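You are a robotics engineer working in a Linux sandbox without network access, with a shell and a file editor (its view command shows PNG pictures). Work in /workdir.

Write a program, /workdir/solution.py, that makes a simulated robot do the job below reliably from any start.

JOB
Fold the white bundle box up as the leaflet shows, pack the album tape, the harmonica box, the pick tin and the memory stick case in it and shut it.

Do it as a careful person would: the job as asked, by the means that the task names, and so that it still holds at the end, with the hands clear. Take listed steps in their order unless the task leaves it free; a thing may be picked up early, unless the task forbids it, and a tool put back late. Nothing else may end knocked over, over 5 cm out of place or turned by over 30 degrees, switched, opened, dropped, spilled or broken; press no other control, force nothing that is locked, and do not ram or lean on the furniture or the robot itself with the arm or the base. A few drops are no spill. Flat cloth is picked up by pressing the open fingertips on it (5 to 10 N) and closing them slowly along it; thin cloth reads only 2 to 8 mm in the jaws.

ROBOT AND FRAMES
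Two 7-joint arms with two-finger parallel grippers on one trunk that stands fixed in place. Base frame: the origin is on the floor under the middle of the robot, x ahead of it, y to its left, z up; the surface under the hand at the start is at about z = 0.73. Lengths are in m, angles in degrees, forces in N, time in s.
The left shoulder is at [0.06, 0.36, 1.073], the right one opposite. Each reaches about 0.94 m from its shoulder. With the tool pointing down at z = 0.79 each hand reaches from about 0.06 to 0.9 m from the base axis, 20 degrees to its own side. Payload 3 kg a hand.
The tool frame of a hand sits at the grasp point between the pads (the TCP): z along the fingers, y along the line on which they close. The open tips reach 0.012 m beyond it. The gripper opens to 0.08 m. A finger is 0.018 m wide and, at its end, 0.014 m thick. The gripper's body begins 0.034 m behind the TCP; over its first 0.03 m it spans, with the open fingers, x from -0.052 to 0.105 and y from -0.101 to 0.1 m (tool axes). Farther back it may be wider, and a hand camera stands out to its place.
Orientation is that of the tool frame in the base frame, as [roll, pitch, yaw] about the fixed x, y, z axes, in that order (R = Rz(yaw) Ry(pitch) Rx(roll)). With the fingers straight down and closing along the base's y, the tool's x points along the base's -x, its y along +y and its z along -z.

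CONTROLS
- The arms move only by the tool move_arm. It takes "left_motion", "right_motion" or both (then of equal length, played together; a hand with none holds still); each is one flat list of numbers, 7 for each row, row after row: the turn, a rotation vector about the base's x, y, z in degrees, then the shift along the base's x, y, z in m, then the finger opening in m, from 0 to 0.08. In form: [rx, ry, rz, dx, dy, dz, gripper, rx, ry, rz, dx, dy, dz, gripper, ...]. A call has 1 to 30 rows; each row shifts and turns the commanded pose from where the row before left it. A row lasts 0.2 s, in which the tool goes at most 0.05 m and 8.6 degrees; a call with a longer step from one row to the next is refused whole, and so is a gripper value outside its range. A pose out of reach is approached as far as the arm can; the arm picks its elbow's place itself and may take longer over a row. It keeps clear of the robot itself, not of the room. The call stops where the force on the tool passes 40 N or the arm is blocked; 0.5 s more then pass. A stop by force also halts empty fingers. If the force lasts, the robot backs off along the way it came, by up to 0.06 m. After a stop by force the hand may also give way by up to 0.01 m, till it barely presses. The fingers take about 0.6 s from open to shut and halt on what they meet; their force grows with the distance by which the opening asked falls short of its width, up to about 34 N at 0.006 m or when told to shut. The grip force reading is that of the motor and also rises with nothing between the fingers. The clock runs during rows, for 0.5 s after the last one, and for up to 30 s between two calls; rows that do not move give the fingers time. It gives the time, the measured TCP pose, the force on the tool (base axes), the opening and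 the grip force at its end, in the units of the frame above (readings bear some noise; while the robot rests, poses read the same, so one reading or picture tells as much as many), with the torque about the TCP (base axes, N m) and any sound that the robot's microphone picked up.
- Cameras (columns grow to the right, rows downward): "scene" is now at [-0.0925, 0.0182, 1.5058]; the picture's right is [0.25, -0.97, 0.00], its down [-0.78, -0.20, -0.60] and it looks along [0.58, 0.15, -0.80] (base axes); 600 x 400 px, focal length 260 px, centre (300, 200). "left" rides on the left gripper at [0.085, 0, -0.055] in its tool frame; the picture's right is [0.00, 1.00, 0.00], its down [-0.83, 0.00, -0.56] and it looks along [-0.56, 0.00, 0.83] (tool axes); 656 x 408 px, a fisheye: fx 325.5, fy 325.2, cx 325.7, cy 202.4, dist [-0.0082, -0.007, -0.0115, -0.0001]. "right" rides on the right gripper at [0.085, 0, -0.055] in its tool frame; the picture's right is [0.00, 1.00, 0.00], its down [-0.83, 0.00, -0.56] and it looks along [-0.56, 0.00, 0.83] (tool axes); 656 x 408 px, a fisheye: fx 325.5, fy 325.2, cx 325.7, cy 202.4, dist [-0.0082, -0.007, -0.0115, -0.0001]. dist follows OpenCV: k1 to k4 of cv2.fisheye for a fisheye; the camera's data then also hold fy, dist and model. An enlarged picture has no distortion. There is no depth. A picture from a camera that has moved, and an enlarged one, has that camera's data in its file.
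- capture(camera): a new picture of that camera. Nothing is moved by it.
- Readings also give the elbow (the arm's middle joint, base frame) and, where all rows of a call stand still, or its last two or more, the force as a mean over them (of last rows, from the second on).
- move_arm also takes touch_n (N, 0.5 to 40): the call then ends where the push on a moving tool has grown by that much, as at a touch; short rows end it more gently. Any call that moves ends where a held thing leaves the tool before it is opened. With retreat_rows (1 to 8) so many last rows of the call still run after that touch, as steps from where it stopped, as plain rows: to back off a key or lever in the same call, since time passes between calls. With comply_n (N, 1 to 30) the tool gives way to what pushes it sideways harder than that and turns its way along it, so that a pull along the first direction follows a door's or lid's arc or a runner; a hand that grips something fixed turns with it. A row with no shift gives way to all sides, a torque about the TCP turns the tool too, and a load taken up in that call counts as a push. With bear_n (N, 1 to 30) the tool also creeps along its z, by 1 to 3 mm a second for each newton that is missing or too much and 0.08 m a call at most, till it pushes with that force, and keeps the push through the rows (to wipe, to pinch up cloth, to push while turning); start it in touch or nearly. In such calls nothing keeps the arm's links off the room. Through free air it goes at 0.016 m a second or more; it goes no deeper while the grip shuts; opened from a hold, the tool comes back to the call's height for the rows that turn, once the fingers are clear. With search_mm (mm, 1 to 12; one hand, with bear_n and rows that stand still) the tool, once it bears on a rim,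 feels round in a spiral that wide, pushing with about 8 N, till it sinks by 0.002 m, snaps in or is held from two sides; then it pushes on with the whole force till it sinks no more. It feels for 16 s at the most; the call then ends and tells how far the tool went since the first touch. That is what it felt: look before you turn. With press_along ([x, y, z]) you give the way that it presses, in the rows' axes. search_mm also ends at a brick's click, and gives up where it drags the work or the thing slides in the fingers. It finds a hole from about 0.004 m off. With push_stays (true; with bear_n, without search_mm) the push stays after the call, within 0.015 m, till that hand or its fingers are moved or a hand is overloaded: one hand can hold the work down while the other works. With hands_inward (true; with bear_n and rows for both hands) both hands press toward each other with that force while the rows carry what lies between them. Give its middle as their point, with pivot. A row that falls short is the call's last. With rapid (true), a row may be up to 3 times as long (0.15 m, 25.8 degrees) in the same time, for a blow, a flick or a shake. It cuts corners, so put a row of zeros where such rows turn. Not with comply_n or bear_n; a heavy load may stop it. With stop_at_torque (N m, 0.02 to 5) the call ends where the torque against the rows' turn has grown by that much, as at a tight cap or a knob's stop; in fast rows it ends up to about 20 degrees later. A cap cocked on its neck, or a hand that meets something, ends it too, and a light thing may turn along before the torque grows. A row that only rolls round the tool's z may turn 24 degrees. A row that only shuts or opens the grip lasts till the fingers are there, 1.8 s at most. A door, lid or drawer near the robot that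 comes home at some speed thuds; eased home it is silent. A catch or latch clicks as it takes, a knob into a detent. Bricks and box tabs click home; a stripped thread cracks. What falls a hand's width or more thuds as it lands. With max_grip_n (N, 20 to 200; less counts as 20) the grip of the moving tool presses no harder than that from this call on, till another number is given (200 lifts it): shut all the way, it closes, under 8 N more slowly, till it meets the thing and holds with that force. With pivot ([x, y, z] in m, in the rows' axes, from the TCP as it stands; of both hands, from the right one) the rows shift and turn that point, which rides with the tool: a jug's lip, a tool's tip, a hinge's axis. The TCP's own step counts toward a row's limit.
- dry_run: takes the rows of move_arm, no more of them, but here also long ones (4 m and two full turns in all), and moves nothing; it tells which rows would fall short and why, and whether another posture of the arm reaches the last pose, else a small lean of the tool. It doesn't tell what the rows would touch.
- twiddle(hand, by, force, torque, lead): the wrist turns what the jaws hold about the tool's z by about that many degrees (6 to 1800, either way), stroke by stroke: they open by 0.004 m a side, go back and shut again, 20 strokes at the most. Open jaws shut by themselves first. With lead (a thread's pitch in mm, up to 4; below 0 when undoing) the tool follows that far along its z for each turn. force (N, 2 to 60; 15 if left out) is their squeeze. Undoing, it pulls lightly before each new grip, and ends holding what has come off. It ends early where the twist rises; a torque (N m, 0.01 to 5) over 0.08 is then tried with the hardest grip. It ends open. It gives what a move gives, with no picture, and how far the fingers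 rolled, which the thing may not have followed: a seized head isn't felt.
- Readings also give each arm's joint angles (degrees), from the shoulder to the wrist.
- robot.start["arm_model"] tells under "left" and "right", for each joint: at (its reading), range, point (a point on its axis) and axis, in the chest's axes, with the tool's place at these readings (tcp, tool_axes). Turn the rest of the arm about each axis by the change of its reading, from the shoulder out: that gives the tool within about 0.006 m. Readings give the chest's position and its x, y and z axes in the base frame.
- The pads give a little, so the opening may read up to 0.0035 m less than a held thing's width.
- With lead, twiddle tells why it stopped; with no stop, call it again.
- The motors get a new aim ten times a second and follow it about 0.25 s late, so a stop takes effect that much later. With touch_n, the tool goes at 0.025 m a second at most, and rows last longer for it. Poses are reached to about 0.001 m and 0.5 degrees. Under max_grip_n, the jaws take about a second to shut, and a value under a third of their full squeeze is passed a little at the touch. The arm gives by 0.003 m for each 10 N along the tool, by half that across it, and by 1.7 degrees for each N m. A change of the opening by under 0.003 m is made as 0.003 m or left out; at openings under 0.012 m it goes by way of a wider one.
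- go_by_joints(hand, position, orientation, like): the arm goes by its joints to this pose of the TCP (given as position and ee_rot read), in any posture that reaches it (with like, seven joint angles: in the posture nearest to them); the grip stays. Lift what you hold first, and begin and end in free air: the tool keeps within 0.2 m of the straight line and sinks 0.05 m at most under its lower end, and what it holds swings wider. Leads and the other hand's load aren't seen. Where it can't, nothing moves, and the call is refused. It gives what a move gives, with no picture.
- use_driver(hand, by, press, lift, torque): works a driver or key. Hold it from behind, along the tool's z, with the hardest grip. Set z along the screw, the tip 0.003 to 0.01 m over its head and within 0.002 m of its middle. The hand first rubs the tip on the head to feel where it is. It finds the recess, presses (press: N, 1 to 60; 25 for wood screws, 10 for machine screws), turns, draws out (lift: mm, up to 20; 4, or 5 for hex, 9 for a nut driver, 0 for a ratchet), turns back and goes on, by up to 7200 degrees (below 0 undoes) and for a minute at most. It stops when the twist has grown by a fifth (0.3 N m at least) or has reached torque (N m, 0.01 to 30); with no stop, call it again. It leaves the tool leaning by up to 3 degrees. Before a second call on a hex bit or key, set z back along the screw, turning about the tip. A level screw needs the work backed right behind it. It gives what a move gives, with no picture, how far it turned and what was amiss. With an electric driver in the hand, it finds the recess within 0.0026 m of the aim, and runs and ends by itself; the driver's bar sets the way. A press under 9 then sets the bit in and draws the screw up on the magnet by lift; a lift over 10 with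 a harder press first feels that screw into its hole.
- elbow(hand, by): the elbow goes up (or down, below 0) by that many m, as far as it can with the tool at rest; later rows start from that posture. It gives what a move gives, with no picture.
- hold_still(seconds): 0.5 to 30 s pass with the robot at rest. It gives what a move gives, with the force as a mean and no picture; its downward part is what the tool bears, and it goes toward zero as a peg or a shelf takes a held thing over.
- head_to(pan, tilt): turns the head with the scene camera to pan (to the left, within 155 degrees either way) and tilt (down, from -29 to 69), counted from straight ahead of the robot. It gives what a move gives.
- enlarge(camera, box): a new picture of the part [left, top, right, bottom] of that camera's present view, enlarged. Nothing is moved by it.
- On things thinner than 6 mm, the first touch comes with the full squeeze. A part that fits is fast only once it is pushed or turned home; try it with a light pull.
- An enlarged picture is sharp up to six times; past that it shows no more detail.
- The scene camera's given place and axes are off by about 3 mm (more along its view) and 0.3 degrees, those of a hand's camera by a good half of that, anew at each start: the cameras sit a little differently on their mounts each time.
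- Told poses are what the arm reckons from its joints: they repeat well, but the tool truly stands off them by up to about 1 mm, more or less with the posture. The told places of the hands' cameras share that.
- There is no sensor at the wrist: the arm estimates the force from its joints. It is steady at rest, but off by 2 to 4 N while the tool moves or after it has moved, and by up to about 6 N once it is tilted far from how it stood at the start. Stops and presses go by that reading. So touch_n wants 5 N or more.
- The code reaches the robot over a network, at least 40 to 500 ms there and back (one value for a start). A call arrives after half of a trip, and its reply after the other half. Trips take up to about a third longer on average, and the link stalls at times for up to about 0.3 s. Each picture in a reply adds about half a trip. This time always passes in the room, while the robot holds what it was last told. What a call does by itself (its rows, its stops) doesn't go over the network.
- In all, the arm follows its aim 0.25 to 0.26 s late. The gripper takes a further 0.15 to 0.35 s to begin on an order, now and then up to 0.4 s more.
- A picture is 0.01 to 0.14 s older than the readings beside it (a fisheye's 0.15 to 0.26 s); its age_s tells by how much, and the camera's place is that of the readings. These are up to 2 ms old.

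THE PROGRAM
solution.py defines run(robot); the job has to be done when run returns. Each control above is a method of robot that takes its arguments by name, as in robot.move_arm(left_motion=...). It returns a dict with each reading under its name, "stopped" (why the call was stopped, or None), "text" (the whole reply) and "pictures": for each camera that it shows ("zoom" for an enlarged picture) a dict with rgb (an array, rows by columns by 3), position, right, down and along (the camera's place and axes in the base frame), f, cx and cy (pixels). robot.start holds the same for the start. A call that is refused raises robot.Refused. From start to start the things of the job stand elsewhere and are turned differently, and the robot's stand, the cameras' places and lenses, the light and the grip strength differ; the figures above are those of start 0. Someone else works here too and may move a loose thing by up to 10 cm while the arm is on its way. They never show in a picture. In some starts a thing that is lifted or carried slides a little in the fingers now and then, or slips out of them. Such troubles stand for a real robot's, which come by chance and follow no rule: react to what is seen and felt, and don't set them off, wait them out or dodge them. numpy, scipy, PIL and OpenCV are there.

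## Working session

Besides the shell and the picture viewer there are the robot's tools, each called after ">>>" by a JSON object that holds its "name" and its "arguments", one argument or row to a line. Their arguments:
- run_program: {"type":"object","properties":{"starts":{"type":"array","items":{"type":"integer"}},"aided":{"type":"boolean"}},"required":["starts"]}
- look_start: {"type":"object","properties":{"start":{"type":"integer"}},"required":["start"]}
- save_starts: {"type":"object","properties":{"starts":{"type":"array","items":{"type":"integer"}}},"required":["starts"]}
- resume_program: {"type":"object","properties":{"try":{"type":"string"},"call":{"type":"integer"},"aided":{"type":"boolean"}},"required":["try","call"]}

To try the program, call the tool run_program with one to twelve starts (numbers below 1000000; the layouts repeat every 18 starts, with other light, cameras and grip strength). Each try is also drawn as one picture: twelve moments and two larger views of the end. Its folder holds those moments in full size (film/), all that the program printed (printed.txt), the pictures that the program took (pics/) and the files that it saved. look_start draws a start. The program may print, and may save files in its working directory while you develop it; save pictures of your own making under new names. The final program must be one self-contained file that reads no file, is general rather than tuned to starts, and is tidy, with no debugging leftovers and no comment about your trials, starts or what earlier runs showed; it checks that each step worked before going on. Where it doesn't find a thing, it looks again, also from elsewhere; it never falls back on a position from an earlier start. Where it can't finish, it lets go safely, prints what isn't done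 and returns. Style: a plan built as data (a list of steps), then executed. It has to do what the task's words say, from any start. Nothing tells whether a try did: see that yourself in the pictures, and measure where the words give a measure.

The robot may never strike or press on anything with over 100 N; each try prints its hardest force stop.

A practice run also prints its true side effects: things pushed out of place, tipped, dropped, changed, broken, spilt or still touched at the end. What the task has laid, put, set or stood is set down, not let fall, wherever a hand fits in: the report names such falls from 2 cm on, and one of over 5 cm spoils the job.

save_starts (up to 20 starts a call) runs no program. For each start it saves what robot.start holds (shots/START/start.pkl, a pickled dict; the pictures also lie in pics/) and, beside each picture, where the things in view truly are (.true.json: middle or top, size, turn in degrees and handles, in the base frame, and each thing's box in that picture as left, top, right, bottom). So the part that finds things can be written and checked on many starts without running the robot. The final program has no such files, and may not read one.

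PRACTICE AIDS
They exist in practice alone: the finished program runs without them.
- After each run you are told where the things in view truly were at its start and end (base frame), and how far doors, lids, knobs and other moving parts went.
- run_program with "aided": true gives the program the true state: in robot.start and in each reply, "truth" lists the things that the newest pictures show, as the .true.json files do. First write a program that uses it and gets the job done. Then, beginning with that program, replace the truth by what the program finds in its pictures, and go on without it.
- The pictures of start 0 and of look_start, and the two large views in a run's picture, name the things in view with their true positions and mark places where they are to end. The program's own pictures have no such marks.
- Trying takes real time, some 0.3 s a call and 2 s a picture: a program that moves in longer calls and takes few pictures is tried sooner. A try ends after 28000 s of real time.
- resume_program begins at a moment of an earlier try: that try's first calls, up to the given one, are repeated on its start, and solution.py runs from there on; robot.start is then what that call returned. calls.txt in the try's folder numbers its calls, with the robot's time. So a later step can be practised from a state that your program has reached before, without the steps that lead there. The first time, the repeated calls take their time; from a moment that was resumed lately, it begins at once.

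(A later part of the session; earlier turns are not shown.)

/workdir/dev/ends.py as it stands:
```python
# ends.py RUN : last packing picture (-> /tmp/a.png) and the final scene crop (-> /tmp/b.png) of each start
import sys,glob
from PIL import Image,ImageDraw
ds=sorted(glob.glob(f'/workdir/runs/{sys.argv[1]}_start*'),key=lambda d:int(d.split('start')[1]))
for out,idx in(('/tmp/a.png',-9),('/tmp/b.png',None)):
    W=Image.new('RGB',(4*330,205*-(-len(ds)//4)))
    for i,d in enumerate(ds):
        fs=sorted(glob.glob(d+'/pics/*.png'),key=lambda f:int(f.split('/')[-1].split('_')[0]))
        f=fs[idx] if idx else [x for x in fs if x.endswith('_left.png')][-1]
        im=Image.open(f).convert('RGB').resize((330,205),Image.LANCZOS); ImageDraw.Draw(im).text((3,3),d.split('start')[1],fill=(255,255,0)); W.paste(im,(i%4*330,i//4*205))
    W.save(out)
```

```bash
cd /workdir/dev; python3 ends.py 153; cmp /workdir/solution.py /workdir/dev/final_v5.py && echo same; ls -la /tmp/a.png /tmp/b.png
```

```text
same
-rw-r--r-- 1 agent agent 1115554 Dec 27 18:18 /tmp/a.png
-rw-r--r-- 1 agent agent 1124738 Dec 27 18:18 /tmp/b.png
```

View /tmp/a.png

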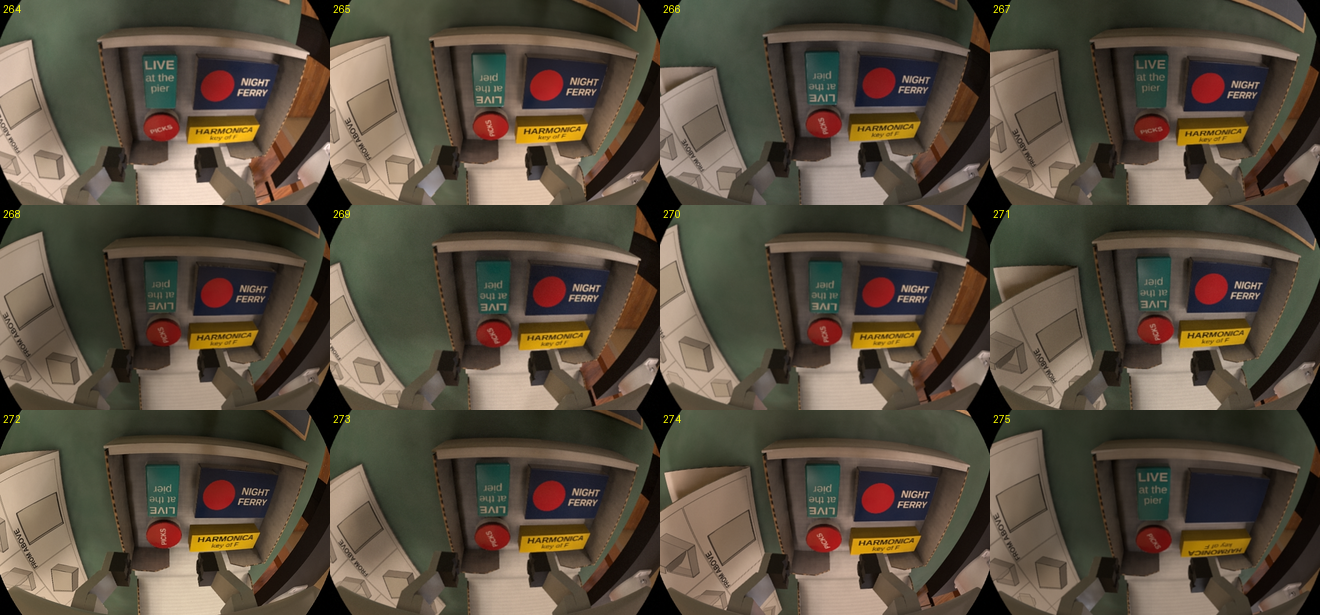

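View /tmp/b.png

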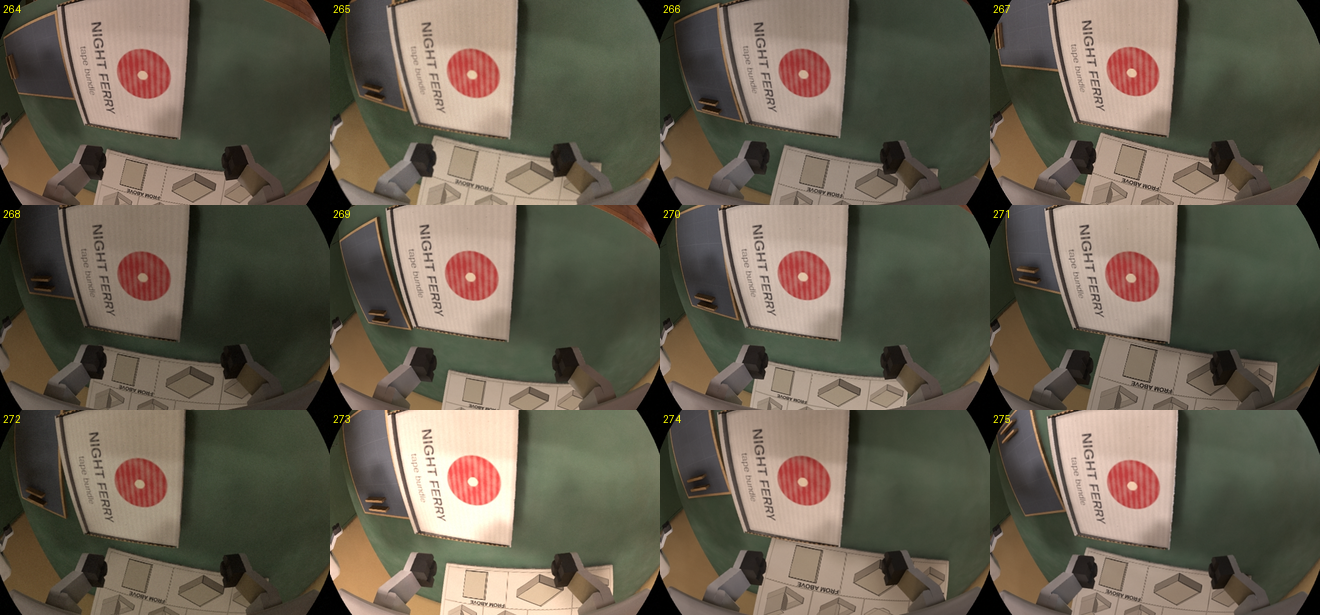

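```bash
cd /workdir; cat dev/ends.py; ls -d *153* */*153* 2>/dev/null | head -20
```

```text
# ends.py RUN : last packing picture (-> /tmp/a.png) and the final scene crop (-> /tmp/b.png) of each start
import sys,glob
from PIL import Image,ImageDraw
ds=sorted(glob.glob(f'/workdir/runs/{sys.argv[1]}_start*'),key=lambda d:int(d.split('start')[1]))
for out,idx in(('/tmp/a.png',-9),('/tmp/b.png',None)):
    W=Image.new('RGB',(4*330,205*-(-len(ds)//4)))
    for i,d in enumerate(ds):
        fs=sorted(glob.glob(d+'/pics/*.png'),key=lambda f:int(f.split('/')[-1].split('_')[0]))
        f=fs[idx] if idx else [x for x in fs if x.endswith('_left.png')][-1]
        im=Image.open(f).convert('RGB').resize((330,205),Image.LANCZOS); ImageDraw.Draw(im).text((3,3),d.split('start')[1],fill=(255,255,0)); W.paste(im,(i%4*330,i//4*205))
    W.save(out)
runs/153_start264
runs/153_start265
runs/153_start266
runs/153_start267
runs/153_start268
runs/153_start269
runs/153_start270
runs/153_start271
runs/153_start272
runs/153_start273
runs/153_start274
runs/153_start275
```

>>> {"name": "run_program", "arguments": {
  "starts": [276,277,278,279,280,281,282,283,284,285,286,287]
}}

```text
start 276: the program ran to its end; ended at 717 s after 343 calls; force stops 0; side effects: none; picture: runs/154_start276/film.png
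truly, at the start (base frame, m): white bundle box middle [0.495, 0.185, 0.731], turned 13.0 degrees; album tape middle [0.592, -0.144, 0.773], turned -86.0 degrees; white bundle box inside top [0.495, 0.187, 0.733], turned 13.0 degrees; harmonica box middle [0.502, -0.151, 0.751], turned -86.0 degrees; pick tin middle [0.413, -0.107, 0.748], turned -86.0 degrees; memory stick case middle [0.42, -0.202, 0.747], turned -86.0 degrees; white bundle box back wall middle [0.471, 0.295, 0.731], turned to -0.0 degrees (shut 90.0, open 0.0); white bundle box right back ear middle [0.6, 0.323, 0.731], turned to 0.0 degrees (shut 90.0, open 0.0); white bundle box right side middle [0.624, 0.214, 0.731], turned to 0.0 degrees (shut 90.0, open 0.0); white bundle box lid middle [0.448, 0.399, 0.731], turned to 0.0 degrees (shut 90.0, open 0.0); white bundle box right lid wing middle [0.566, 0.429, 0.731], turned to 0.0 degrees (shut 90.0, open 0.0); white bundle box front wall middle [0.52, 0.076, 0.731], turned to -0.0 degrees (shut 90.0, open 0.0); bundle goods board middle [0.497, -0.151, 0.742], turned -86.0 degrees; white bundle box right front ear middle [0.649, 0.104, 0.731], turned to -0.0 degrees (shut 90.0, open 0.0); white bundle box left back ear middle [0.342, 0.266, 0.731], turned to 0.0 degrees (shut 90.0, open 0.0); white bundle box left side middle [0.366, 0.157, 0.731], turned to 0.0 degrees (shut 90.0, open 0.0)
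truly, at the end (base frame, m): white bundle box wall top middle [0.524, -0.009, 0.782], turned to 91.9 degrees (shut 90.0, open 0.0); white bundle box lid middle [0.516, 0.081, 0.781], turned to 93.1 degrees (shut 90.0, open 0.0); white bundle box back wall middle [0.509, 0.161, 0.757], turned to 87.6 degrees (shut 90.0, open 0.0); white bundle box front wall middle [0.524, -0.013, 0.757], turned to 89.4 degrees (shut 90.0, open 0.0); bundle goods board middle [0.497, -0.151, 0.742], turned -86.0 degrees; white bundle box inner wall middle [0.523, -0.006, 0.757], turned to 87.3 degrees (shut 90.0, open 0.0); white bundle box lid flap middle [0.523, -0.001, 0.759], turned to 86.6 degrees (shut 90.0, open 0.0); white bundle box left front ear middle [0.447, -0.016, 0.757], turned to 89.6 degrees (shut 90.0, open 0.0); white bundle box left lid wing middle [0.416, 0.069, 0.762], turned to 93.5 degrees (shut 90.0, open 0.0); white bundle box right side middle [0.623, 0.083, 0.757], turned to 89.4 degrees (shut 90.0, open 0.0); white bundle box left side middle [0.411, 0.065, 0.757], turned to 90.0 degrees (shut 90.0, open 0.0); box leaflet middle [0.824, 0.193, 0.863], turned -86.0 degrees
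truly, parts that move: white bundle box back wall turns from 90 (shut) to 0 (open) degrees: -0 at the start, -0.3 to 90.5 on the way, 87.6 at the end; white bundle box right back ear turns from 90 (shut) to 0 (open) degrees: 0 at the start, -2.5 to 161.8 on the way, 89.4 at the end; white bundle box right side turns from 90 (shut) to 0 (open) degrees: 0 at the start, 0 to 136.1 on the way, 89.4 at the end; white bundle box lid turns from 90 (shut) to 0 (open) degrees: 0 at the start, -0.7 to 93.1 on the way, 93.1 at the end; white bundle box right lid wing turns from 90 (shut) to 0 (open) degrees: 0 at the start, 0 to 167.3 on the way, 97.7 at the end; white bundle box front wall turns from 90 (shut) to 0 (open) degrees: -0 at the start, -0.1 to 91.1 on the way, 89.4 at the end; white bundle box right front ear turns from 90 (shut) to 0 (open) degrees: -0 at the start, -2.4 to 172 on the way, 89.6 at the end; white bundle box left back ear turns from 90 (shut) to 0 (open) degrees: 0 at the start, -10.9 to 158.2 on the way, 89.5 at the end
The box is folded, packed and shut.

start 277: the program ran to its end; ended at 682 s after 349 calls; force stops 0; side effects: none; picture: runs/154_start277/film.png
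truly, at the start (base frame, m): white bundle box middle [0.458, 0.266, 0.731], turned -11.0 degrees; album tape middle [0.531, -0.107, 0.773], turned -95.0 degrees; white bundle box inside top [0.458, 0.268, 0.733], turned -11.0 degrees; harmonica box middle [0.441, -0.098, 0.751], turned -95.0 degrees; pick tin middle [0.361, -0.041, 0.748], turned -95.0 degrees; memory stick case middle [0.352, -0.135, 0.747], turned -95.0 degrees; bundle goods board middle [0.436, -0.098, 0.742], turned -95.0 degrees; box leaflet middle [0.748, 0.262, 0.863], turned -91.0 degrees; white bundle box right side middle [0.588, 0.241, 0.731], turned to 0.0 degrees (shut 90.0, open 0.0); white bundle box back wall middle [0.479, 0.377, 0.731], turned to -0.0 degrees (shut 90.0, open 0.0); white bundle box right back ear middle [0.608, 0.351, 0.731], turned to 0.0 degrees (shut 90.0, open 0.0); white bundle box front wall middle [0.437, 0.156, 0.731], turned to -0.0 degrees (shut 90.0, open 0.0); white bundle box right front ear middle [0.566, 0.131, 0.731], turned to -0.0 degrees (shut 90.0, open 0.0); white bundle box wall top middle [0.431, 0.128, 0.731], turned to -0.0 degrees (shut 90.0, open 0.0); white bundle box inner wall middle [0.426, 0.1, 0.731], turned to -0.0 degrees (shut 90.0, open 0.0); white bundle box left side middle [0.328, 0.291, 0.731], turned to 0.0 degrees (shut 90.0, open 0.0)
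truly, at the end (base frame, m): white bundle box middle [0.502, 0.125, 0.731], turned 4.0 degrees; white bundle box wall top middle [0.508, 0.042, 0.782], turned to 91.5 degrees (shut 90.0, open 0.0); white bundle box lid middle [0.502, 0.132, 0.78], turned to 94.2 degrees (shut 90.0, open 0.0); white bundle box back wall middle [0.497, 0.213, 0.757], turned to 87.7 degrees (shut 90.0, open 0.0); white bundle box front wall middle [0.508, 0.039, 0.757], turned to 89.4 degrees (shut 90.0, open 0.0); white bundle box inner wall middle [0.507, 0.046, 0.757], turned to 87.7 degrees (shut 90.0, open 0.0); white bundle box lid flap middle [0.507, 0.05, 0.756], turned to 85.5 degrees (shut 90.0, open 0.0); white bundle box left back ear middle [0.42, 0.204, 0.757], turned to 89.5 degrees (shut 90.0, open 0.0); bundle goods board middle [0.436, -0.098, 0.742], turned -95.0 degrees; white bundle box left front ear middle [0.431, 0.037, 0.757], turned to 89.6 degrees (shut 90.0, open 0.0); white bundle box left lid wing middle [0.402, 0.124, 0.76], turned to 93.7 degrees (shut 90.0, open 0.0); white bundle box left side middle [0.396, 0.119, 0.757], turned to 90.1 degrees (shut 90.0, open 0.0); white bundle box right side middle [0.609, 0.132, 0.757], turned to 89.6 degrees (shut 90.0, open 0.0); box leaflet middle [0.748, 0.262, 0.863], turned -91.0 degrees
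truly, parts that move: white bundle box right side turns from 90 (shut) to 0 (open) degrees: 0 at the start, 0 to 137.1 on the way, 89.6 at the end; white bundle box back wall turns from 90 (shut) to 0 (open) degrees: -0 at the start, -0.1 to 90.5 on the way, 87.7 at the end; white bundle box right back ear turns from 90 (shut) to 0 (open) degrees: 0 at the start, -3.9 to 165 on the way, 89.5 at the end; white bundle box front wall turns from 90 (shut) to 0 (open) degrees: -0 at the start, -0.1 to 91.1 on the way, 89.4 at the end; white bundle box right front ear turns from 90 (shut) to 0 (open) degrees: -0 at the start, -3.8 to 172 on the way, 89.6 at the end; white bundle box wall top turns from 90 (shut) to 0 (open) degrees: -0 at the start, -0 to 97.8 on the way, 91.5 at the end; white bundle box inner wall turns from 90 (shut) to 0 (open) degrees: -0 at the start, -0 to 110.5 on the way, 87.7 at the end; white bundle box left side turns from 90 (shut) to 0 (open) degrees: 0 at the start, 0 to 142.9 on the way, 90.1 at the end
The box is folded, packed and shut.

start 278: the program ran to its end; ended at 645 s after 374 calls; force stops 0; side effects: none; picture: runs/154_start278/film.png
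truly, at the start (base frame, m): white bundle box middle [0.561, 0.267, 0.731], turned -2.0 degrees; album tape middle [0.572, -0.175, 0.773], turned -173.0 degrees; white bundle box inside top [0.562, 0.269, 0.733], turned -2.0 degrees; harmonica box middle [0.561, -0.085, 0.751], turned -173.0 degrees; pick tin middle [0.599, 0.005, 0.748], turned -173.0 degrees; memory stick case middle [0.505, -0.007, 0.747], turned -173.0 degrees; white bundle box left side middle [0.429, 0.271, 0.731], turned to 0.0 degrees (shut 90.0, open 0.0); bundle goods board middle [0.56, -0.08, 0.742], turned -173.0 degrees; white bundle box left back ear middle [0.433, 0.383, 0.731], turned to 0.0 degrees (shut 90.0, open 0.0); white bundle box back wall middle [0.565, 0.379, 0.731], turned to -0.0 degrees (shut 90.0, open 0.0); white bundle box left front ear middle [0.426, 0.158, 0.731], turned to -0.0 degrees (shut 90.0, open 0.0); white bundle box front wall middle [0.558, 0.155, 0.731], turned to -0.0 degrees (shut 90.0, open 0.0); white bundle box wall top middle [0.557, 0.126, 0.731], turned to -0.0 degrees (shut 90.0, open 0.0); white bundle box left lid wing middle [0.446, 0.493, 0.731], turned to 0.0 degrees (shut 90.0, open 0.0); white bundle box inner wall middle [0.556, 0.097, 0.731], turned to -0.0 degrees (shut 90.0, open 0.0); white bundle box lid middle [0.568, 0.486, 0.731], turned to 0.0 degrees (shut 90.0, open 0.0)
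truly, at the end (base frame, m): white bundle box middle [0.511, 0.188, 0.731], turned 5.0 degrees; white bundle box wall top middle [0.518, 0.105, 0.782], turned to 91.4 degrees (shut 90.0, open 0.0); white bundle box back wall middle [0.504, 0.275, 0.757], turned to 87.7 degrees (shut 90.0, open 0.0); white bundle box lid middle [0.51, 0.195, 0.779], turned to 94.5 degrees (shut 90.0, open 0.0); white bundle box front wall middle [0.518, 0.101, 0.757], turned to 89.4 degrees (shut 90.0, open 0.0); white bundle box inner wall middle [0.518, 0.109, 0.757], turned to 87.8 degrees (shut 90.0, open 0.0); white bundle box lid flap middle [0.517, 0.113, 0.755], turned to 85.2 degrees (shut 90.0, open 0.0); white bundle box left back ear middle [0.426, 0.265, 0.757], turned to 89.5 degrees (shut 90.0, open 0.0); white bundle box left front ear middle [0.441, 0.098, 0.757], turned to 89.6 degrees (shut 90.0, open 0.0); bundle goods board middle [0.56, -0.08, 0.742], turned -173.0 degrees; white bundle box left lid wing middle [0.409, 0.184, 0.759], turned to 89.6 degrees (shut 90.0, open 0.0); white bundle box right side middle [0.617, 0.197, 0.757], turned to 89.6 degrees (shut 90.0, open 0.0); white bundle box left side middle [0.405, 0.179, 0.757], turned to 90.0 degrees (shut 90.0, open 0.0); box leaflet middle [0.879, 0.3, 0.863], turned -89.0 degrees
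truly, parts that move: white bundle box left side turns from 90 (shut) to 0 (open) degrees: 0 at the start, 0 to 142.2 on the way, 90 at the end; white bundle box left back ear turns from 90 (shut) to 0 (open) degrees: 0 at the start, -13 to 156.5 on the way, 89.5 at the end; white bundle box back wall turns from 90 (shut) to 0 (open) degrees: -0 at the start, -0.2 to 90.5 on the way, 87.7 at the end; white bundle box left front ear turns from 90 (shut) to 0 (open) degrees: -0 at the start, -12.8 to 172 on the way, 89.6 at the end; white bundle box front wall turns from 90 (shut) to 0 (open) degrees: -0 at the start, -0.1 to 91 on the way, 89.4 at the end; white bundle box wall top turns from 90 (shut) to 0 (open) degrees: -0 at the start, -0 to 97.8 on the way, 91.4 at the end; white bundle box left lid wing turns from 90 (shut) to 0 (open) degrees: 0 at the start, 0 to 156 on the way, 89.6 at the end; white bundle box inner wall turns from 90 (shut) to 0 (open) degrees: -0 at the start, -0 to 110.1 on the way, 87.8 at the end
pack the pick tin: stopped in row 4 (right hand): the held thing left the tool; the commanded pose is now the measured one
pack the memory stick case: stopped in row 4 (right hand): the held thing left the tool; the commanded pose is now the measured one
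The box is folded, packed and shut.

start 279: the program ran to its end; ended at 820 s after 378 calls; force stops 0; side effects: none; picture: runs/154_start279/film.png
truly, at the start (base frame, m): white bundle box middle [0.535, 0.239, 0.731], turned 20.0 degrees; album tape middle [0.633, -0.107, 0.773], turned -95.0 degrees; white bundle box inside top [0.534, 0.241, 0.733], turned 20.0 degrees; harmonica box middle [0.543, -0.099, 0.751], turned -95.0 degrees; pick tin middle [0.463, -0.041, 0.748], turned -95.0 degrees; memory stick case middle [0.454, -0.136, 0.747], turned -95.0 degrees; bundle goods board middle [0.538, -0.098, 0.742], turned -95.0 degrees; white bundle box inner wall middle [0.592, 0.08, 0.731], turned to -0.0 degrees (shut 90.0, open 0.0); white bundle box right side middle [0.659, 0.284, 0.731], turned to 0.0 degrees (shut 90.0, open 0.0); white bundle box wall top middle [0.582, 0.106, 0.731], turned to -0.0 degrees (shut 90.0, open 0.0); white bundle box left front ear middle [0.448, 0.089, 0.731], turned to -0.0 degrees (shut 90.0, open 0.0); white bundle box right front ear middle [0.697, 0.178, 0.731], turned to -0.0 degrees (shut 90.0, open 0.0); white bundle box front wall middle [0.573, 0.134, 0.731], turned to -0.0 degrees (shut 90.0, open 0.0); box leaflet middle [0.854, 0.328, 0.863], turned -86.0 degrees; white bundle box right back ear middle [0.621, 0.389, 0.731], turned to 0.0 degrees (shut 90.0, open 0.0); white bundle box back wall middle [0.497, 0.345, 0.731], turned to -0.0 degrees (shut 90.0, open 0.0)
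truly, at the end (base frame, m): white bundle box wall top middle [0.522, 0.042, 0.782], turned to 91.1 degrees (shut 90.0, open 0.0); white bundle box back wall middle [0.508, 0.213, 0.757], turned to 87.6 degrees (shut 90.0, open 0.0); white bundle box lid middle [0.515, 0.133, 0.781], turned to 93.2 degrees (shut 90.0, open 0.0); white bundle box front wall middle [0.523, 0.039, 0.757], turned to 89.4 degrees (shut 90.0, open 0.0); bundle goods board middle [0.538, -0.098, 0.742], turned -95.0 degrees; white bundle box inner wall middle [0.522, 0.046, 0.757], turned to 88.1 degrees (shut 90.0, open 0.0); white bundle box lid flap middle [0.522, 0.05, 0.759], turned to 86.5 degrees (shut 90.0, open 0.0); white bundle box left back ear middle [0.431, 0.202, 0.757], turned to 89.5 degrees (shut 90.0, open 0.0); white bundle box left front ear middle [0.445, 0.036, 0.757], turned to 89.6 degrees (shut 90.0, open 0.0); white bundle box left lid wing middle [0.414, 0.121, 0.761], turned to 91.1 degrees (shut 90.0, open 0.0); white bundle box left side middle [0.409, 0.117, 0.757], turned to 90.0 degrees (shut 90.0, open 0.0); white bundle box right side middle [0.622, 0.134, 0.757], turned to 89.4 degrees (shut 90.0, open 0.0); box leaflet middle [0.854, 0.328, 0.863], turned -86.0 degrees
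truly, parts that move: white bundle box inner wall turns from 90 (shut) to 0 (open) degrees: -0 at the start, -0 to 108.6 on the way, 88.1 at the end; white bundle box right side turns from 90 (shut) to 0 (open) degrees: 0 at the start, 0 to 136.5 on the way, 89.4 at the end; white bundle box wall top turns from 90 (shut) to 0 (open) degrees: -0 at the start, -0 to 97.8 on the way, 91.1 at the end; white bundle box left front ear turns from 90 (shut) to 0 (open) degrees: -0 at the start, -12.8 to 172 on the way, 89.6 at the end; white bundle box right front ear turns from 90 (shut) to 0 (open) degrees: -0 at the start, -2.8 to 172 on the way, 89.6 at the end; white bundle box front wall turns from 90 (shut) to 0 (open) degrees: -0 at the start, -0.1 to 91.1 on the way, 89.4 at the end; white bundle box right back ear turns from 90 (shut) to 0 (open) degrees: 0 at the start, -2.9 to 163.8 on the way, 89.4 at the end; white bundle box back wall turns from 90 (shut) to 0 (open) degrees: -0 at the start, -0.2 to 90.5 on the way, 87.6 at the end
pack the album tape: stopped in row 4 (right hand): the held thing left the tool; the commanded pose is now the measured one
pack the memory stick case: stopped in row 8 (right hand): the held thing left the tool; the commanded pose is now the measured one
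The box is folded, packed and shut.

start 280: the program ran to its end; ended at 694 s after 346 calls; force stops 0; side effects: none; picture: runs/154_start280/film.png
truly, at the start (base frame, m): white bundle box middle [0.561, 0.186, 0.731], turned 27.0 degrees; album tape middle [0.685, -0.1, 0.773], turned -74.0 degrees; white bundle box inside top [0.56, 0.188, 0.733], turned 27.0 degrees; harmonica box middle [0.599, -0.124, 0.751], turned -74.0 degrees; pick tin middle [0.503, -0.099, 0.748], turned -74.0 degrees; memory stick case middle [0.529, -0.19, 0.747], turned -74.0 degrees; bundle goods board middle [0.594, -0.125, 0.742], turned -74.0 degrees; white bundle box left back ear middle [0.392, 0.225, 0.731], turned to 0.0 degrees (shut 90.0, open 0.0); white bundle box back wall middle [0.509, 0.286, 0.731], turned to -0.0 degrees (shut 90.0, open 0.0); white bundle box left side middle [0.444, 0.126, 0.731], turned to 0.0 degrees (shut 90.0, open 0.0); white bundle box left lid wing middle [0.351, 0.328, 0.731], turned to 0.0 degrees (shut 90.0, open 0.0); white bundle box lid middle [0.46, 0.381, 0.731], turned to -0.0 degrees (shut 90.0, open 0.0); white bundle box right back ear middle [0.627, 0.346, 0.731], turned to 0.0 degrees (shut 90.0, open 0.0); white bundle box right lid wing middle [0.567, 0.44, 0.731], turned to 0.0 degrees (shut 90.0, open 0.0); white bundle box lid flap middle [0.413, 0.472, 0.731], turned to 0.0 degrees (shut 90.0, open 0.0); white bundle box right side middle [0.678, 0.247, 0.731], turned to 0.0 degrees (shut 90.0, open 0.0)
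truly, at the end (base frame, m): white bundle box wall top middle [0.535, 0.044, 0.782], turned to 91.1 degrees (shut 90.0, open 0.0); white bundle box lid middle [0.527, 0.134, 0.78], turned to 93.8 degrees (shut 90.0, open 0.0); white bundle box back wall middle [0.52, 0.215, 0.757], turned to 87.6 degrees (shut 90.0, open 0.0); white bundle box front wall middle [0.535, 0.041, 0.757], turned to 89.4 degrees (shut 90.0, open 0.0); white bundle box inner wall middle [0.535, 0.048, 0.757], turned to 88.1 degrees (shut 90.0, open 0.0); white bundle box lid flap middle [0.534, 0.052, 0.757], turned to 86.0 degrees (shut 90.0, open 0.0); bundle goods board middle [0.594, -0.125, 0.742], turned -74.0 degrees; white bundle box left front ear middle [0.458, 0.037, 0.757], turned to 89.6 degrees (shut 90.0, open 0.0); white bundle box left lid wing middle [0.425, 0.122, 0.761], turned to 89.7 degrees (shut 90.0, open 0.0); white bundle box right side middle [0.634, 0.137, 0.757], turned to 89.6 degrees (shut 90.0, open 0.0); white bundle box left side middle [0.421, 0.118, 0.757], turned to 90.1 degrees (shut 90.0, open 0.0); box leaflet middle [0.898, 0.269, 0.863], turned -95.0 degrees
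truly, parts that move: white bundle box left back ear turns from 90 (shut) to 0 (open) degrees: 0 at the start, -14 to 160.9 on the way, 89.5 at the end; white bundle box back wall turns from 90 (shut) to 0 (open) degrees: -0 at the start, -0.1 to 90.5 on the way, 87.6 at the end; white bundle box left side turns from 90 (shut) to 0 (open) degrees: 0 at the start, 0 to 142.6 on the way, 90.1 at the end; white bundle box left lid wing turns from 90 (shut) to 0 (open) degrees: 0 at the start, 0 to 155.2 on the way, 89.7 at the end; white bundle box lid turns from 90 (shut) to 0 (open) degrees: -0 at the start, -0.7 to 93.8 on the way, 93.8 at the end; white bundle box right back ear turns from 90 (shut) to 0 (open) degrees: 0 at the start, -3.7 to 161 on the way, 89.4 at the end; white bundle box right lid wing turns from 90 (shut) to 0 (open) degrees: 0 at the start, 0 to 166.8 on the way, 97 at the end; white bundle box lid flap turns from 90 (shut) to 0 (open) degrees: 0 at the start, 0 to 111.3 on the way, 86 at the end
The box is folded, packed and shut.

start 281: the program ran to its end; ended at 604 s after 347 calls; force stops 0; side effects: none; picture: runs/154_start281/film.png
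truly, at the start (base frame, m): white bundle box middle [0.545, 0.122, 0.731], turned 13.0 degrees; album tape middle [0.62, -0.234, 0.773], turned -105.0 degrees; white bundle box inside top [0.544, 0.124, 0.733], turned 13.0 degrees; harmonica box middle [0.533, -0.21, 0.751], turned -105.0 degrees; pick tin middle [0.464, -0.14, 0.748], turned -105.0 degrees; memory stick case middle [0.439, -0.231, 0.747], turned -105.0 degrees; white bundle box back wall middle [0.519, 0.231, 0.731], turned to -0.0 degrees (shut 90.0, open 0.0); white bundle box right back ear middle [0.648, 0.261, 0.731], turned to 0.0 degrees (shut 90.0, open 0.0); white bundle box lid middle [0.495, 0.336, 0.731], turned to 0.0 degrees (shut 90.0, open 0.0); white bundle box left back ear middle [0.391, 0.201, 0.731], turned to 0.0 degrees (shut 90.0, open 0.0); white bundle box right side middle [0.673, 0.152, 0.731], turned to 0.0 degrees (shut 90.0, open 0.0); white bundle box left side middle [0.416, 0.092, 0.731], turned to 0.0 degrees (shut 90.0, open 0.0); white bundle box right lid wing middle [0.613, 0.367, 0.731], turned to 0.0 degrees (shut 90.0, open 0.0); white bundle box front wall middle [0.57, 0.013, 0.731], turned to -0.0 degrees (shut 90.0, open 0.0); white bundle box left lid wing middle [0.376, 0.311, 0.731], turned to 0.0 degrees (shut 90.0, open 0.0); white bundle box wall top middle [0.577, -0.015, 0.731], turned to -0.0 degrees (shut 90.0, open 0.0)
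truly, at the end (base frame, m): white bundle box middle [0.512, 0.037, 0.731], turned 5.0 degrees; white bundle box wall top middle [0.52, -0.046, 0.782], turned to 91.8 degrees (shut 90.0, open 0.0); white bundle box lid middle [0.512, 0.044, 0.78], turned to 94.3 degrees (shut 90.0, open 0.0); white bundle box back wall middle [0.504, 0.124, 0.757], turned to 87.7 degrees (shut 90.0, open 0.0); white bundle box front wall middle [0.52, -0.049, 0.757], turned to 89.4 degrees (shut 90.0, open 0.0); white bundle box inner wall middle [0.52, -0.042, 0.757], turned to 87.4 degrees (shut 90.0, open 0.0); bundle goods board middle [0.528, -0.209, 0.742], turned -105.0 degrees; white bundle box left back ear middle [0.427, 0.113, 0.757], turned to 89.5 degrees (shut 90.0, open 0.0); white bundle box lid flap middle [0.519, -0.038, 0.756], turned to 85.5 degrees (shut 90.0, open 0.0); white bundle box left front ear middle [0.443, -0.053, 0.757], turned to 89.6 degrees (shut 90.0, open 0.0); white bundle box left lid wing middle [0.411, 0.032, 0.76], turned to 92.4 degrees (shut 90.0, open 0.0); white bundle box right side middle [0.618, 0.047, 0.757], turned to 89.6 degrees (shut 90.0, open 0.0); white bundle box left side middle [0.406, 0.027, 0.757], turned to 90.0 degrees (shut 90.0, open 0.0); box leaflet middle [0.853, 0.146, 0.863], turned -91.0 degrees
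truly, parts that move: white bundle box back wall turns from 90 (shut) to 0 (open) degrees: -0 at the start, -0.1 to 90.5 on the way, 87.7 at the end; white bundle box right back ear turns from 90 (shut) to 0 (open) degrees: 0 at the start, -6.4 to 163.4 on the way, 89.5 at the end; white bundle box lid turns from 90 (shut) to 0 (open) degrees: 0 at the start, -0.7 to 94.3 on the way, 94.3 at the end; white bundle box left back ear turns from 90 (shut) to 0 (open) degrees: 0 at the start, -14.7 to 158.2 on the way, 89.5 at the end; white bundle box right side turns from 90 (shut) to 0 (open) degrees: 0 at the start, 0 to 138.7 on the way, 89.6 at the end; white bundle box left side turns from 90 (shut) to 0 (open) degrees: 0 at the start, 0 to 142.9 on the way, 90 at the end; white bundle box right lid wing turns from 90 (shut) to 0 (open) degrees: 0 at the start, 0 to 168 on the way, 97.6 at the end; white bundle box front wall turns from 90 (shut) to 0 (open) degrees: -0 at the start, -0.1 to 91.1 on the way, 89.4 at the end
The box is folded, packed and shut.

start 282: the program ran to its end; ended at 610 s after 350 calls; force stops 0; side effects: none; picture: runs/154_start282/film.png
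truly, at the start (base frame, m): white bundle box middle [0.576, 0.251, 0.731], turned 30.0 degrees; album tape middle [0.553, -0.226, 0.773], turned -174.0 degrees; white bundle box inside top [0.575, 0.253, 0.733], turned 30.0 degrees; harmonica box middle [0.543, -0.136, 0.751], turned -174.0 degrees; pick tin middle [0.585, -0.047, 0.748], turned -174.0 degrees; memory stick case middle [0.49, -0.056, 0.747], turned -174.0 degrees; bundle goods board middle [0.543, -0.131, 0.742], turned -174.0 degrees; white bundle box back wall middle [0.52, 0.348, 0.731], turned to -0.0 degrees (shut 90.0, open 0.0); white bundle box left side middle [0.461, 0.185, 0.731], turned to 0.0 degrees (shut 90.0, open 0.0); white bundle box left back ear middle [0.406, 0.282, 0.731], turned to 0.0 degrees (shut 90.0, open 0.0); white bundle box left front ear middle [0.518, 0.088, 0.731], turned to -0.0 degrees (shut 90.0, open 0.0); white bundle box front wall middle [0.632, 0.154, 0.731], turned to -0.0 degrees (shut 90.0, open 0.0); white bundle box lid middle [0.467, 0.441, 0.731], turned to -0.0 degrees (shut 90.0, open 0.0); white bundle box right side middle [0.69, 0.317, 0.731], turned to 0.0 degrees (shut 90.0, open 0.0); white bundle box wall top middle [0.646, 0.129, 0.731], turned to -0.0 degrees (shut 90.0, open 0.0); white bundle box right back ear middle [0.635, 0.414, 0.731], turned to 0.0 degrees (shut 90.0, open 0.0)
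truly, at the end (base frame, m): white bundle box wall top middle [0.538, 0.05, 0.782], turned to 91.1 degrees (shut 90.0, open 0.0); white bundle box lid middle [0.532, 0.14, 0.78], turned to 94.0 degrees (shut 90.0, open 0.0); white bundle box back wall middle [0.527, 0.221, 0.757], turned to 87.7 degrees (shut 90.0, open 0.0); white bundle box front wall middle [0.538, 0.047, 0.757], turned to 89.4 degrees (shut 90.0, open 0.0); white bundle box inner wall middle [0.538, 0.054, 0.757], turned to 88.1 degrees (shut 90.0, open 0.0); white bundle box lid flap middle [0.538, 0.058, 0.756], turned to 85.7 degrees (shut 90.0, open 0.0); white bundle box left back ear middle [0.45, 0.212, 0.757], turned to 89.5 degrees (shut 90.0, open 0.0); bundle goods board middle [0.543, -0.132, 0.742], turned -174.0 degrees; white bundle box left front ear middle [0.461, 0.045, 0.757], turned to 89.6 degrees (shut 90.0, open 0.0); white bundle box left lid wing middle [0.431, 0.131, 0.76], turned to 91.4 degrees (shut 90.0, open 0.0); white bundle box right side middle [0.639, 0.14, 0.757], turned to 89.5 degrees (shut 90.0, open 0.0); white bundle box left side middle [0.426, 0.126, 0.757], turned to 90.0 degrees (shut 90.0, open 0.0); box leaflet middle [0.871, 0.269, 0.863], turned -91.0 degrees
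truly, parts that move: white bundle box back wall turns from 90 (shut) to 0 (open) degrees: -0 at the start, -0.1 to 90.5 on the way, 87.7 at the end; white bundle box left side turns from 90 (shut) to 0 (open) degrees: 0 at the start, -0.1 to 141.6 on the way, 90 at the end; white bundle box left back ear turns from 90 (shut) to 0 (open) degrees: 0 at the start, -11.9 to 159.3 on the way, 89.5 at the end; white bundle box left front ear turns from 90 (shut) to 0 (open) degrees: -0 at the start, -11.7 to 172 on the way, 89.6 at the end; white bundle box front wall turns from 90 (shut) to 0 (open) degrees: -0 at the start, -0.1 to 91.1 on the way, 89.4 at the end; white bundle box lid turns from 90 (shut) to 0 (open) degrees: -0 at the start, -0.7 to 94 on the way, 94 at the end; white bundle box right side turns from 90 (shut) to 0 (open) degrees: 0 at the start, 0 to 136.6 on the way, 89.5 at the end; white bundle box wall top turns from 90 (shut) to 0 (open) degrees: -0 at the start, -0 to 91.4 on the way, 91.1 at the end
The box is folded, packed and shut.

start 283: the program ran to its end; ended at 773 s after 367 calls; force stops 2, the hardest at 40 N; side effects: none; picture: runs/154_start283/film.png
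truly, at the start (base frame, m): white bundle box middle [0.508, 0.153, 0.731], turned 32.0 degrees; album tape middle [0.606, -0.226, 0.773], turned -92.0 degrees; white bundle box inside top [0.507, 0.155, 0.733], turned 32.0 degrees; harmonica box middle [0.516, -0.224, 0.751], turned -92.0 degrees; pick tin middle [0.433, -0.172, 0.748], turned -92.0 degrees; memory stick case middle [0.43, -0.267, 0.747], turned -92.0 degrees; white bundle box back wall middle [0.449, 0.249, 0.731], turned to -0.0 degrees (shut 90.0, open 0.0); white bundle box right side middle [0.62, 0.223, 0.731], turned to 0.0 degrees (shut 90.0, open 0.0); white bundle box right back ear middle [0.562, 0.318, 0.731], turned to 0.0 degrees (shut 90.0, open 0.0); white bundle box front wall middle [0.567, 0.058, 0.731], turned to -0.0 degrees (shut 90.0, open 0.0); white bundle box right front ear middle [0.679, 0.127, 0.731], turned to -0.0 degrees (shut 90.0, open 0.0); white bundle box wall top middle [0.582, 0.033, 0.731], turned to -0.0 degrees (shut 90.0, open 0.0); white bundle box left side middle [0.396, 0.084, 0.731], turned to 0.0 degrees (shut 90.0, open 0.0); box leaflet middle [0.804, 0.138, 0.863], turned -90.0 degrees; white bundle box left back ear middle [0.337, 0.179, 0.731], turned to 0.0 degrees (shut 90.0, open 0.0); white bundle box lid middle [0.393, 0.34, 0.731], turned to -0.0 degrees (shut 90.0, open 0.0)
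truly, at the end (base frame, m): white bundle box wall top middle [0.505, -0.089, 0.782], turned to 92.2 degrees (shut 90.0, open 0.0); white bundle box lid middle [0.499, 0.001, 0.779], turned to 94.6 degrees (shut 90.0, open 0.0); white bundle box back wall middle [0.494, 0.082, 0.757], turned to 87.7 degrees (shut 90.0, open 0.0); bundle goods board middle [0.509, -0.224, 0.742], turned -92.0 degrees; white bundle box front wall middle [0.505, -0.092, 0.757], turned to 89.5 degrees (shut 90.0, open 0.0); white bundle box inner wall middle [0.505, -0.085, 0.757], turned to 87.0 degrees (shut 90.0, open 0.0); white bundle box lid flap middle [0.504, -0.081, 0.755], turned to 85.1 degrees (shut 90.0, open 0.0); white bundle box left back ear middle [0.416, 0.072, 0.757], turned to 89.5 degrees (shut 90.0, open 0.0); white bundle box left front ear middle [0.428, -0.094, 0.757], turned to 89.6 degrees (shut 90.0, open 0.0); white bundle box left lid wing middle [0.399, -0.008, 0.759], turned to 94.8 degrees (shut 90.0, open 0.0); white bundle box right side middle [0.606, 0.001, 0.757], turned to 89.6 degrees (shut 90.0, open 0.0); white bundle box left side middle [0.393, -0.013, 0.757], turned to 90.1 degrees (shut 90.0, open 0.0); box leaflet middle [0.804, 0.138, 0.863], turned -90.0 degrees
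truly, parts that move: white bundle box back wall turns from 90 (shut) to 0 (open) degrees: -0 at the start, -1.8 to 90.5 on the way, 87.7 at the end; white bundle box right side turns from 90 (shut) to 0 (open) degrees: 0 at the start, 0 to 137.3 on the way, 89.6 at the end; white bundle box right back ear turns from 90 (shut) to 0 (open) degrees: 0 at the start, -4.1 to 162.6 on the way, 89.5 at the end; white bundle box front wall turns from 90 (shut) to 0 (open) degrees: -0 at the start, -0.1 to 91 on the way, 89.5 at the end; white bundle box right front ear turns from 90 (shut) to 0 (open) degrees: -0 at the start, -4 to 170.3 on the way, 89.6 at the end; white bundle box wall top turns from 90 (shut) to 0 (open) degrees: -0 at the start, -0 to 97.8 on the way, 92.2 at the end; white bundle box left side turns from 90 (shut) to 0 (open) degrees: 0 at the start, 0 to 142.3 on the way, 90.1 at the end; white bundle box left back ear turns from 90 (shut) to 0 (open) degrees: 0 at the start, -13.4 to 159.2 on the way, 89.5 at the end
The box is folded, packed and shut.

start 284: the program ran to its end; ended at 643 s after 349 calls; force stops 1, the hardest at 40 N; side effects: none; picture: runs/154_start284/film.png
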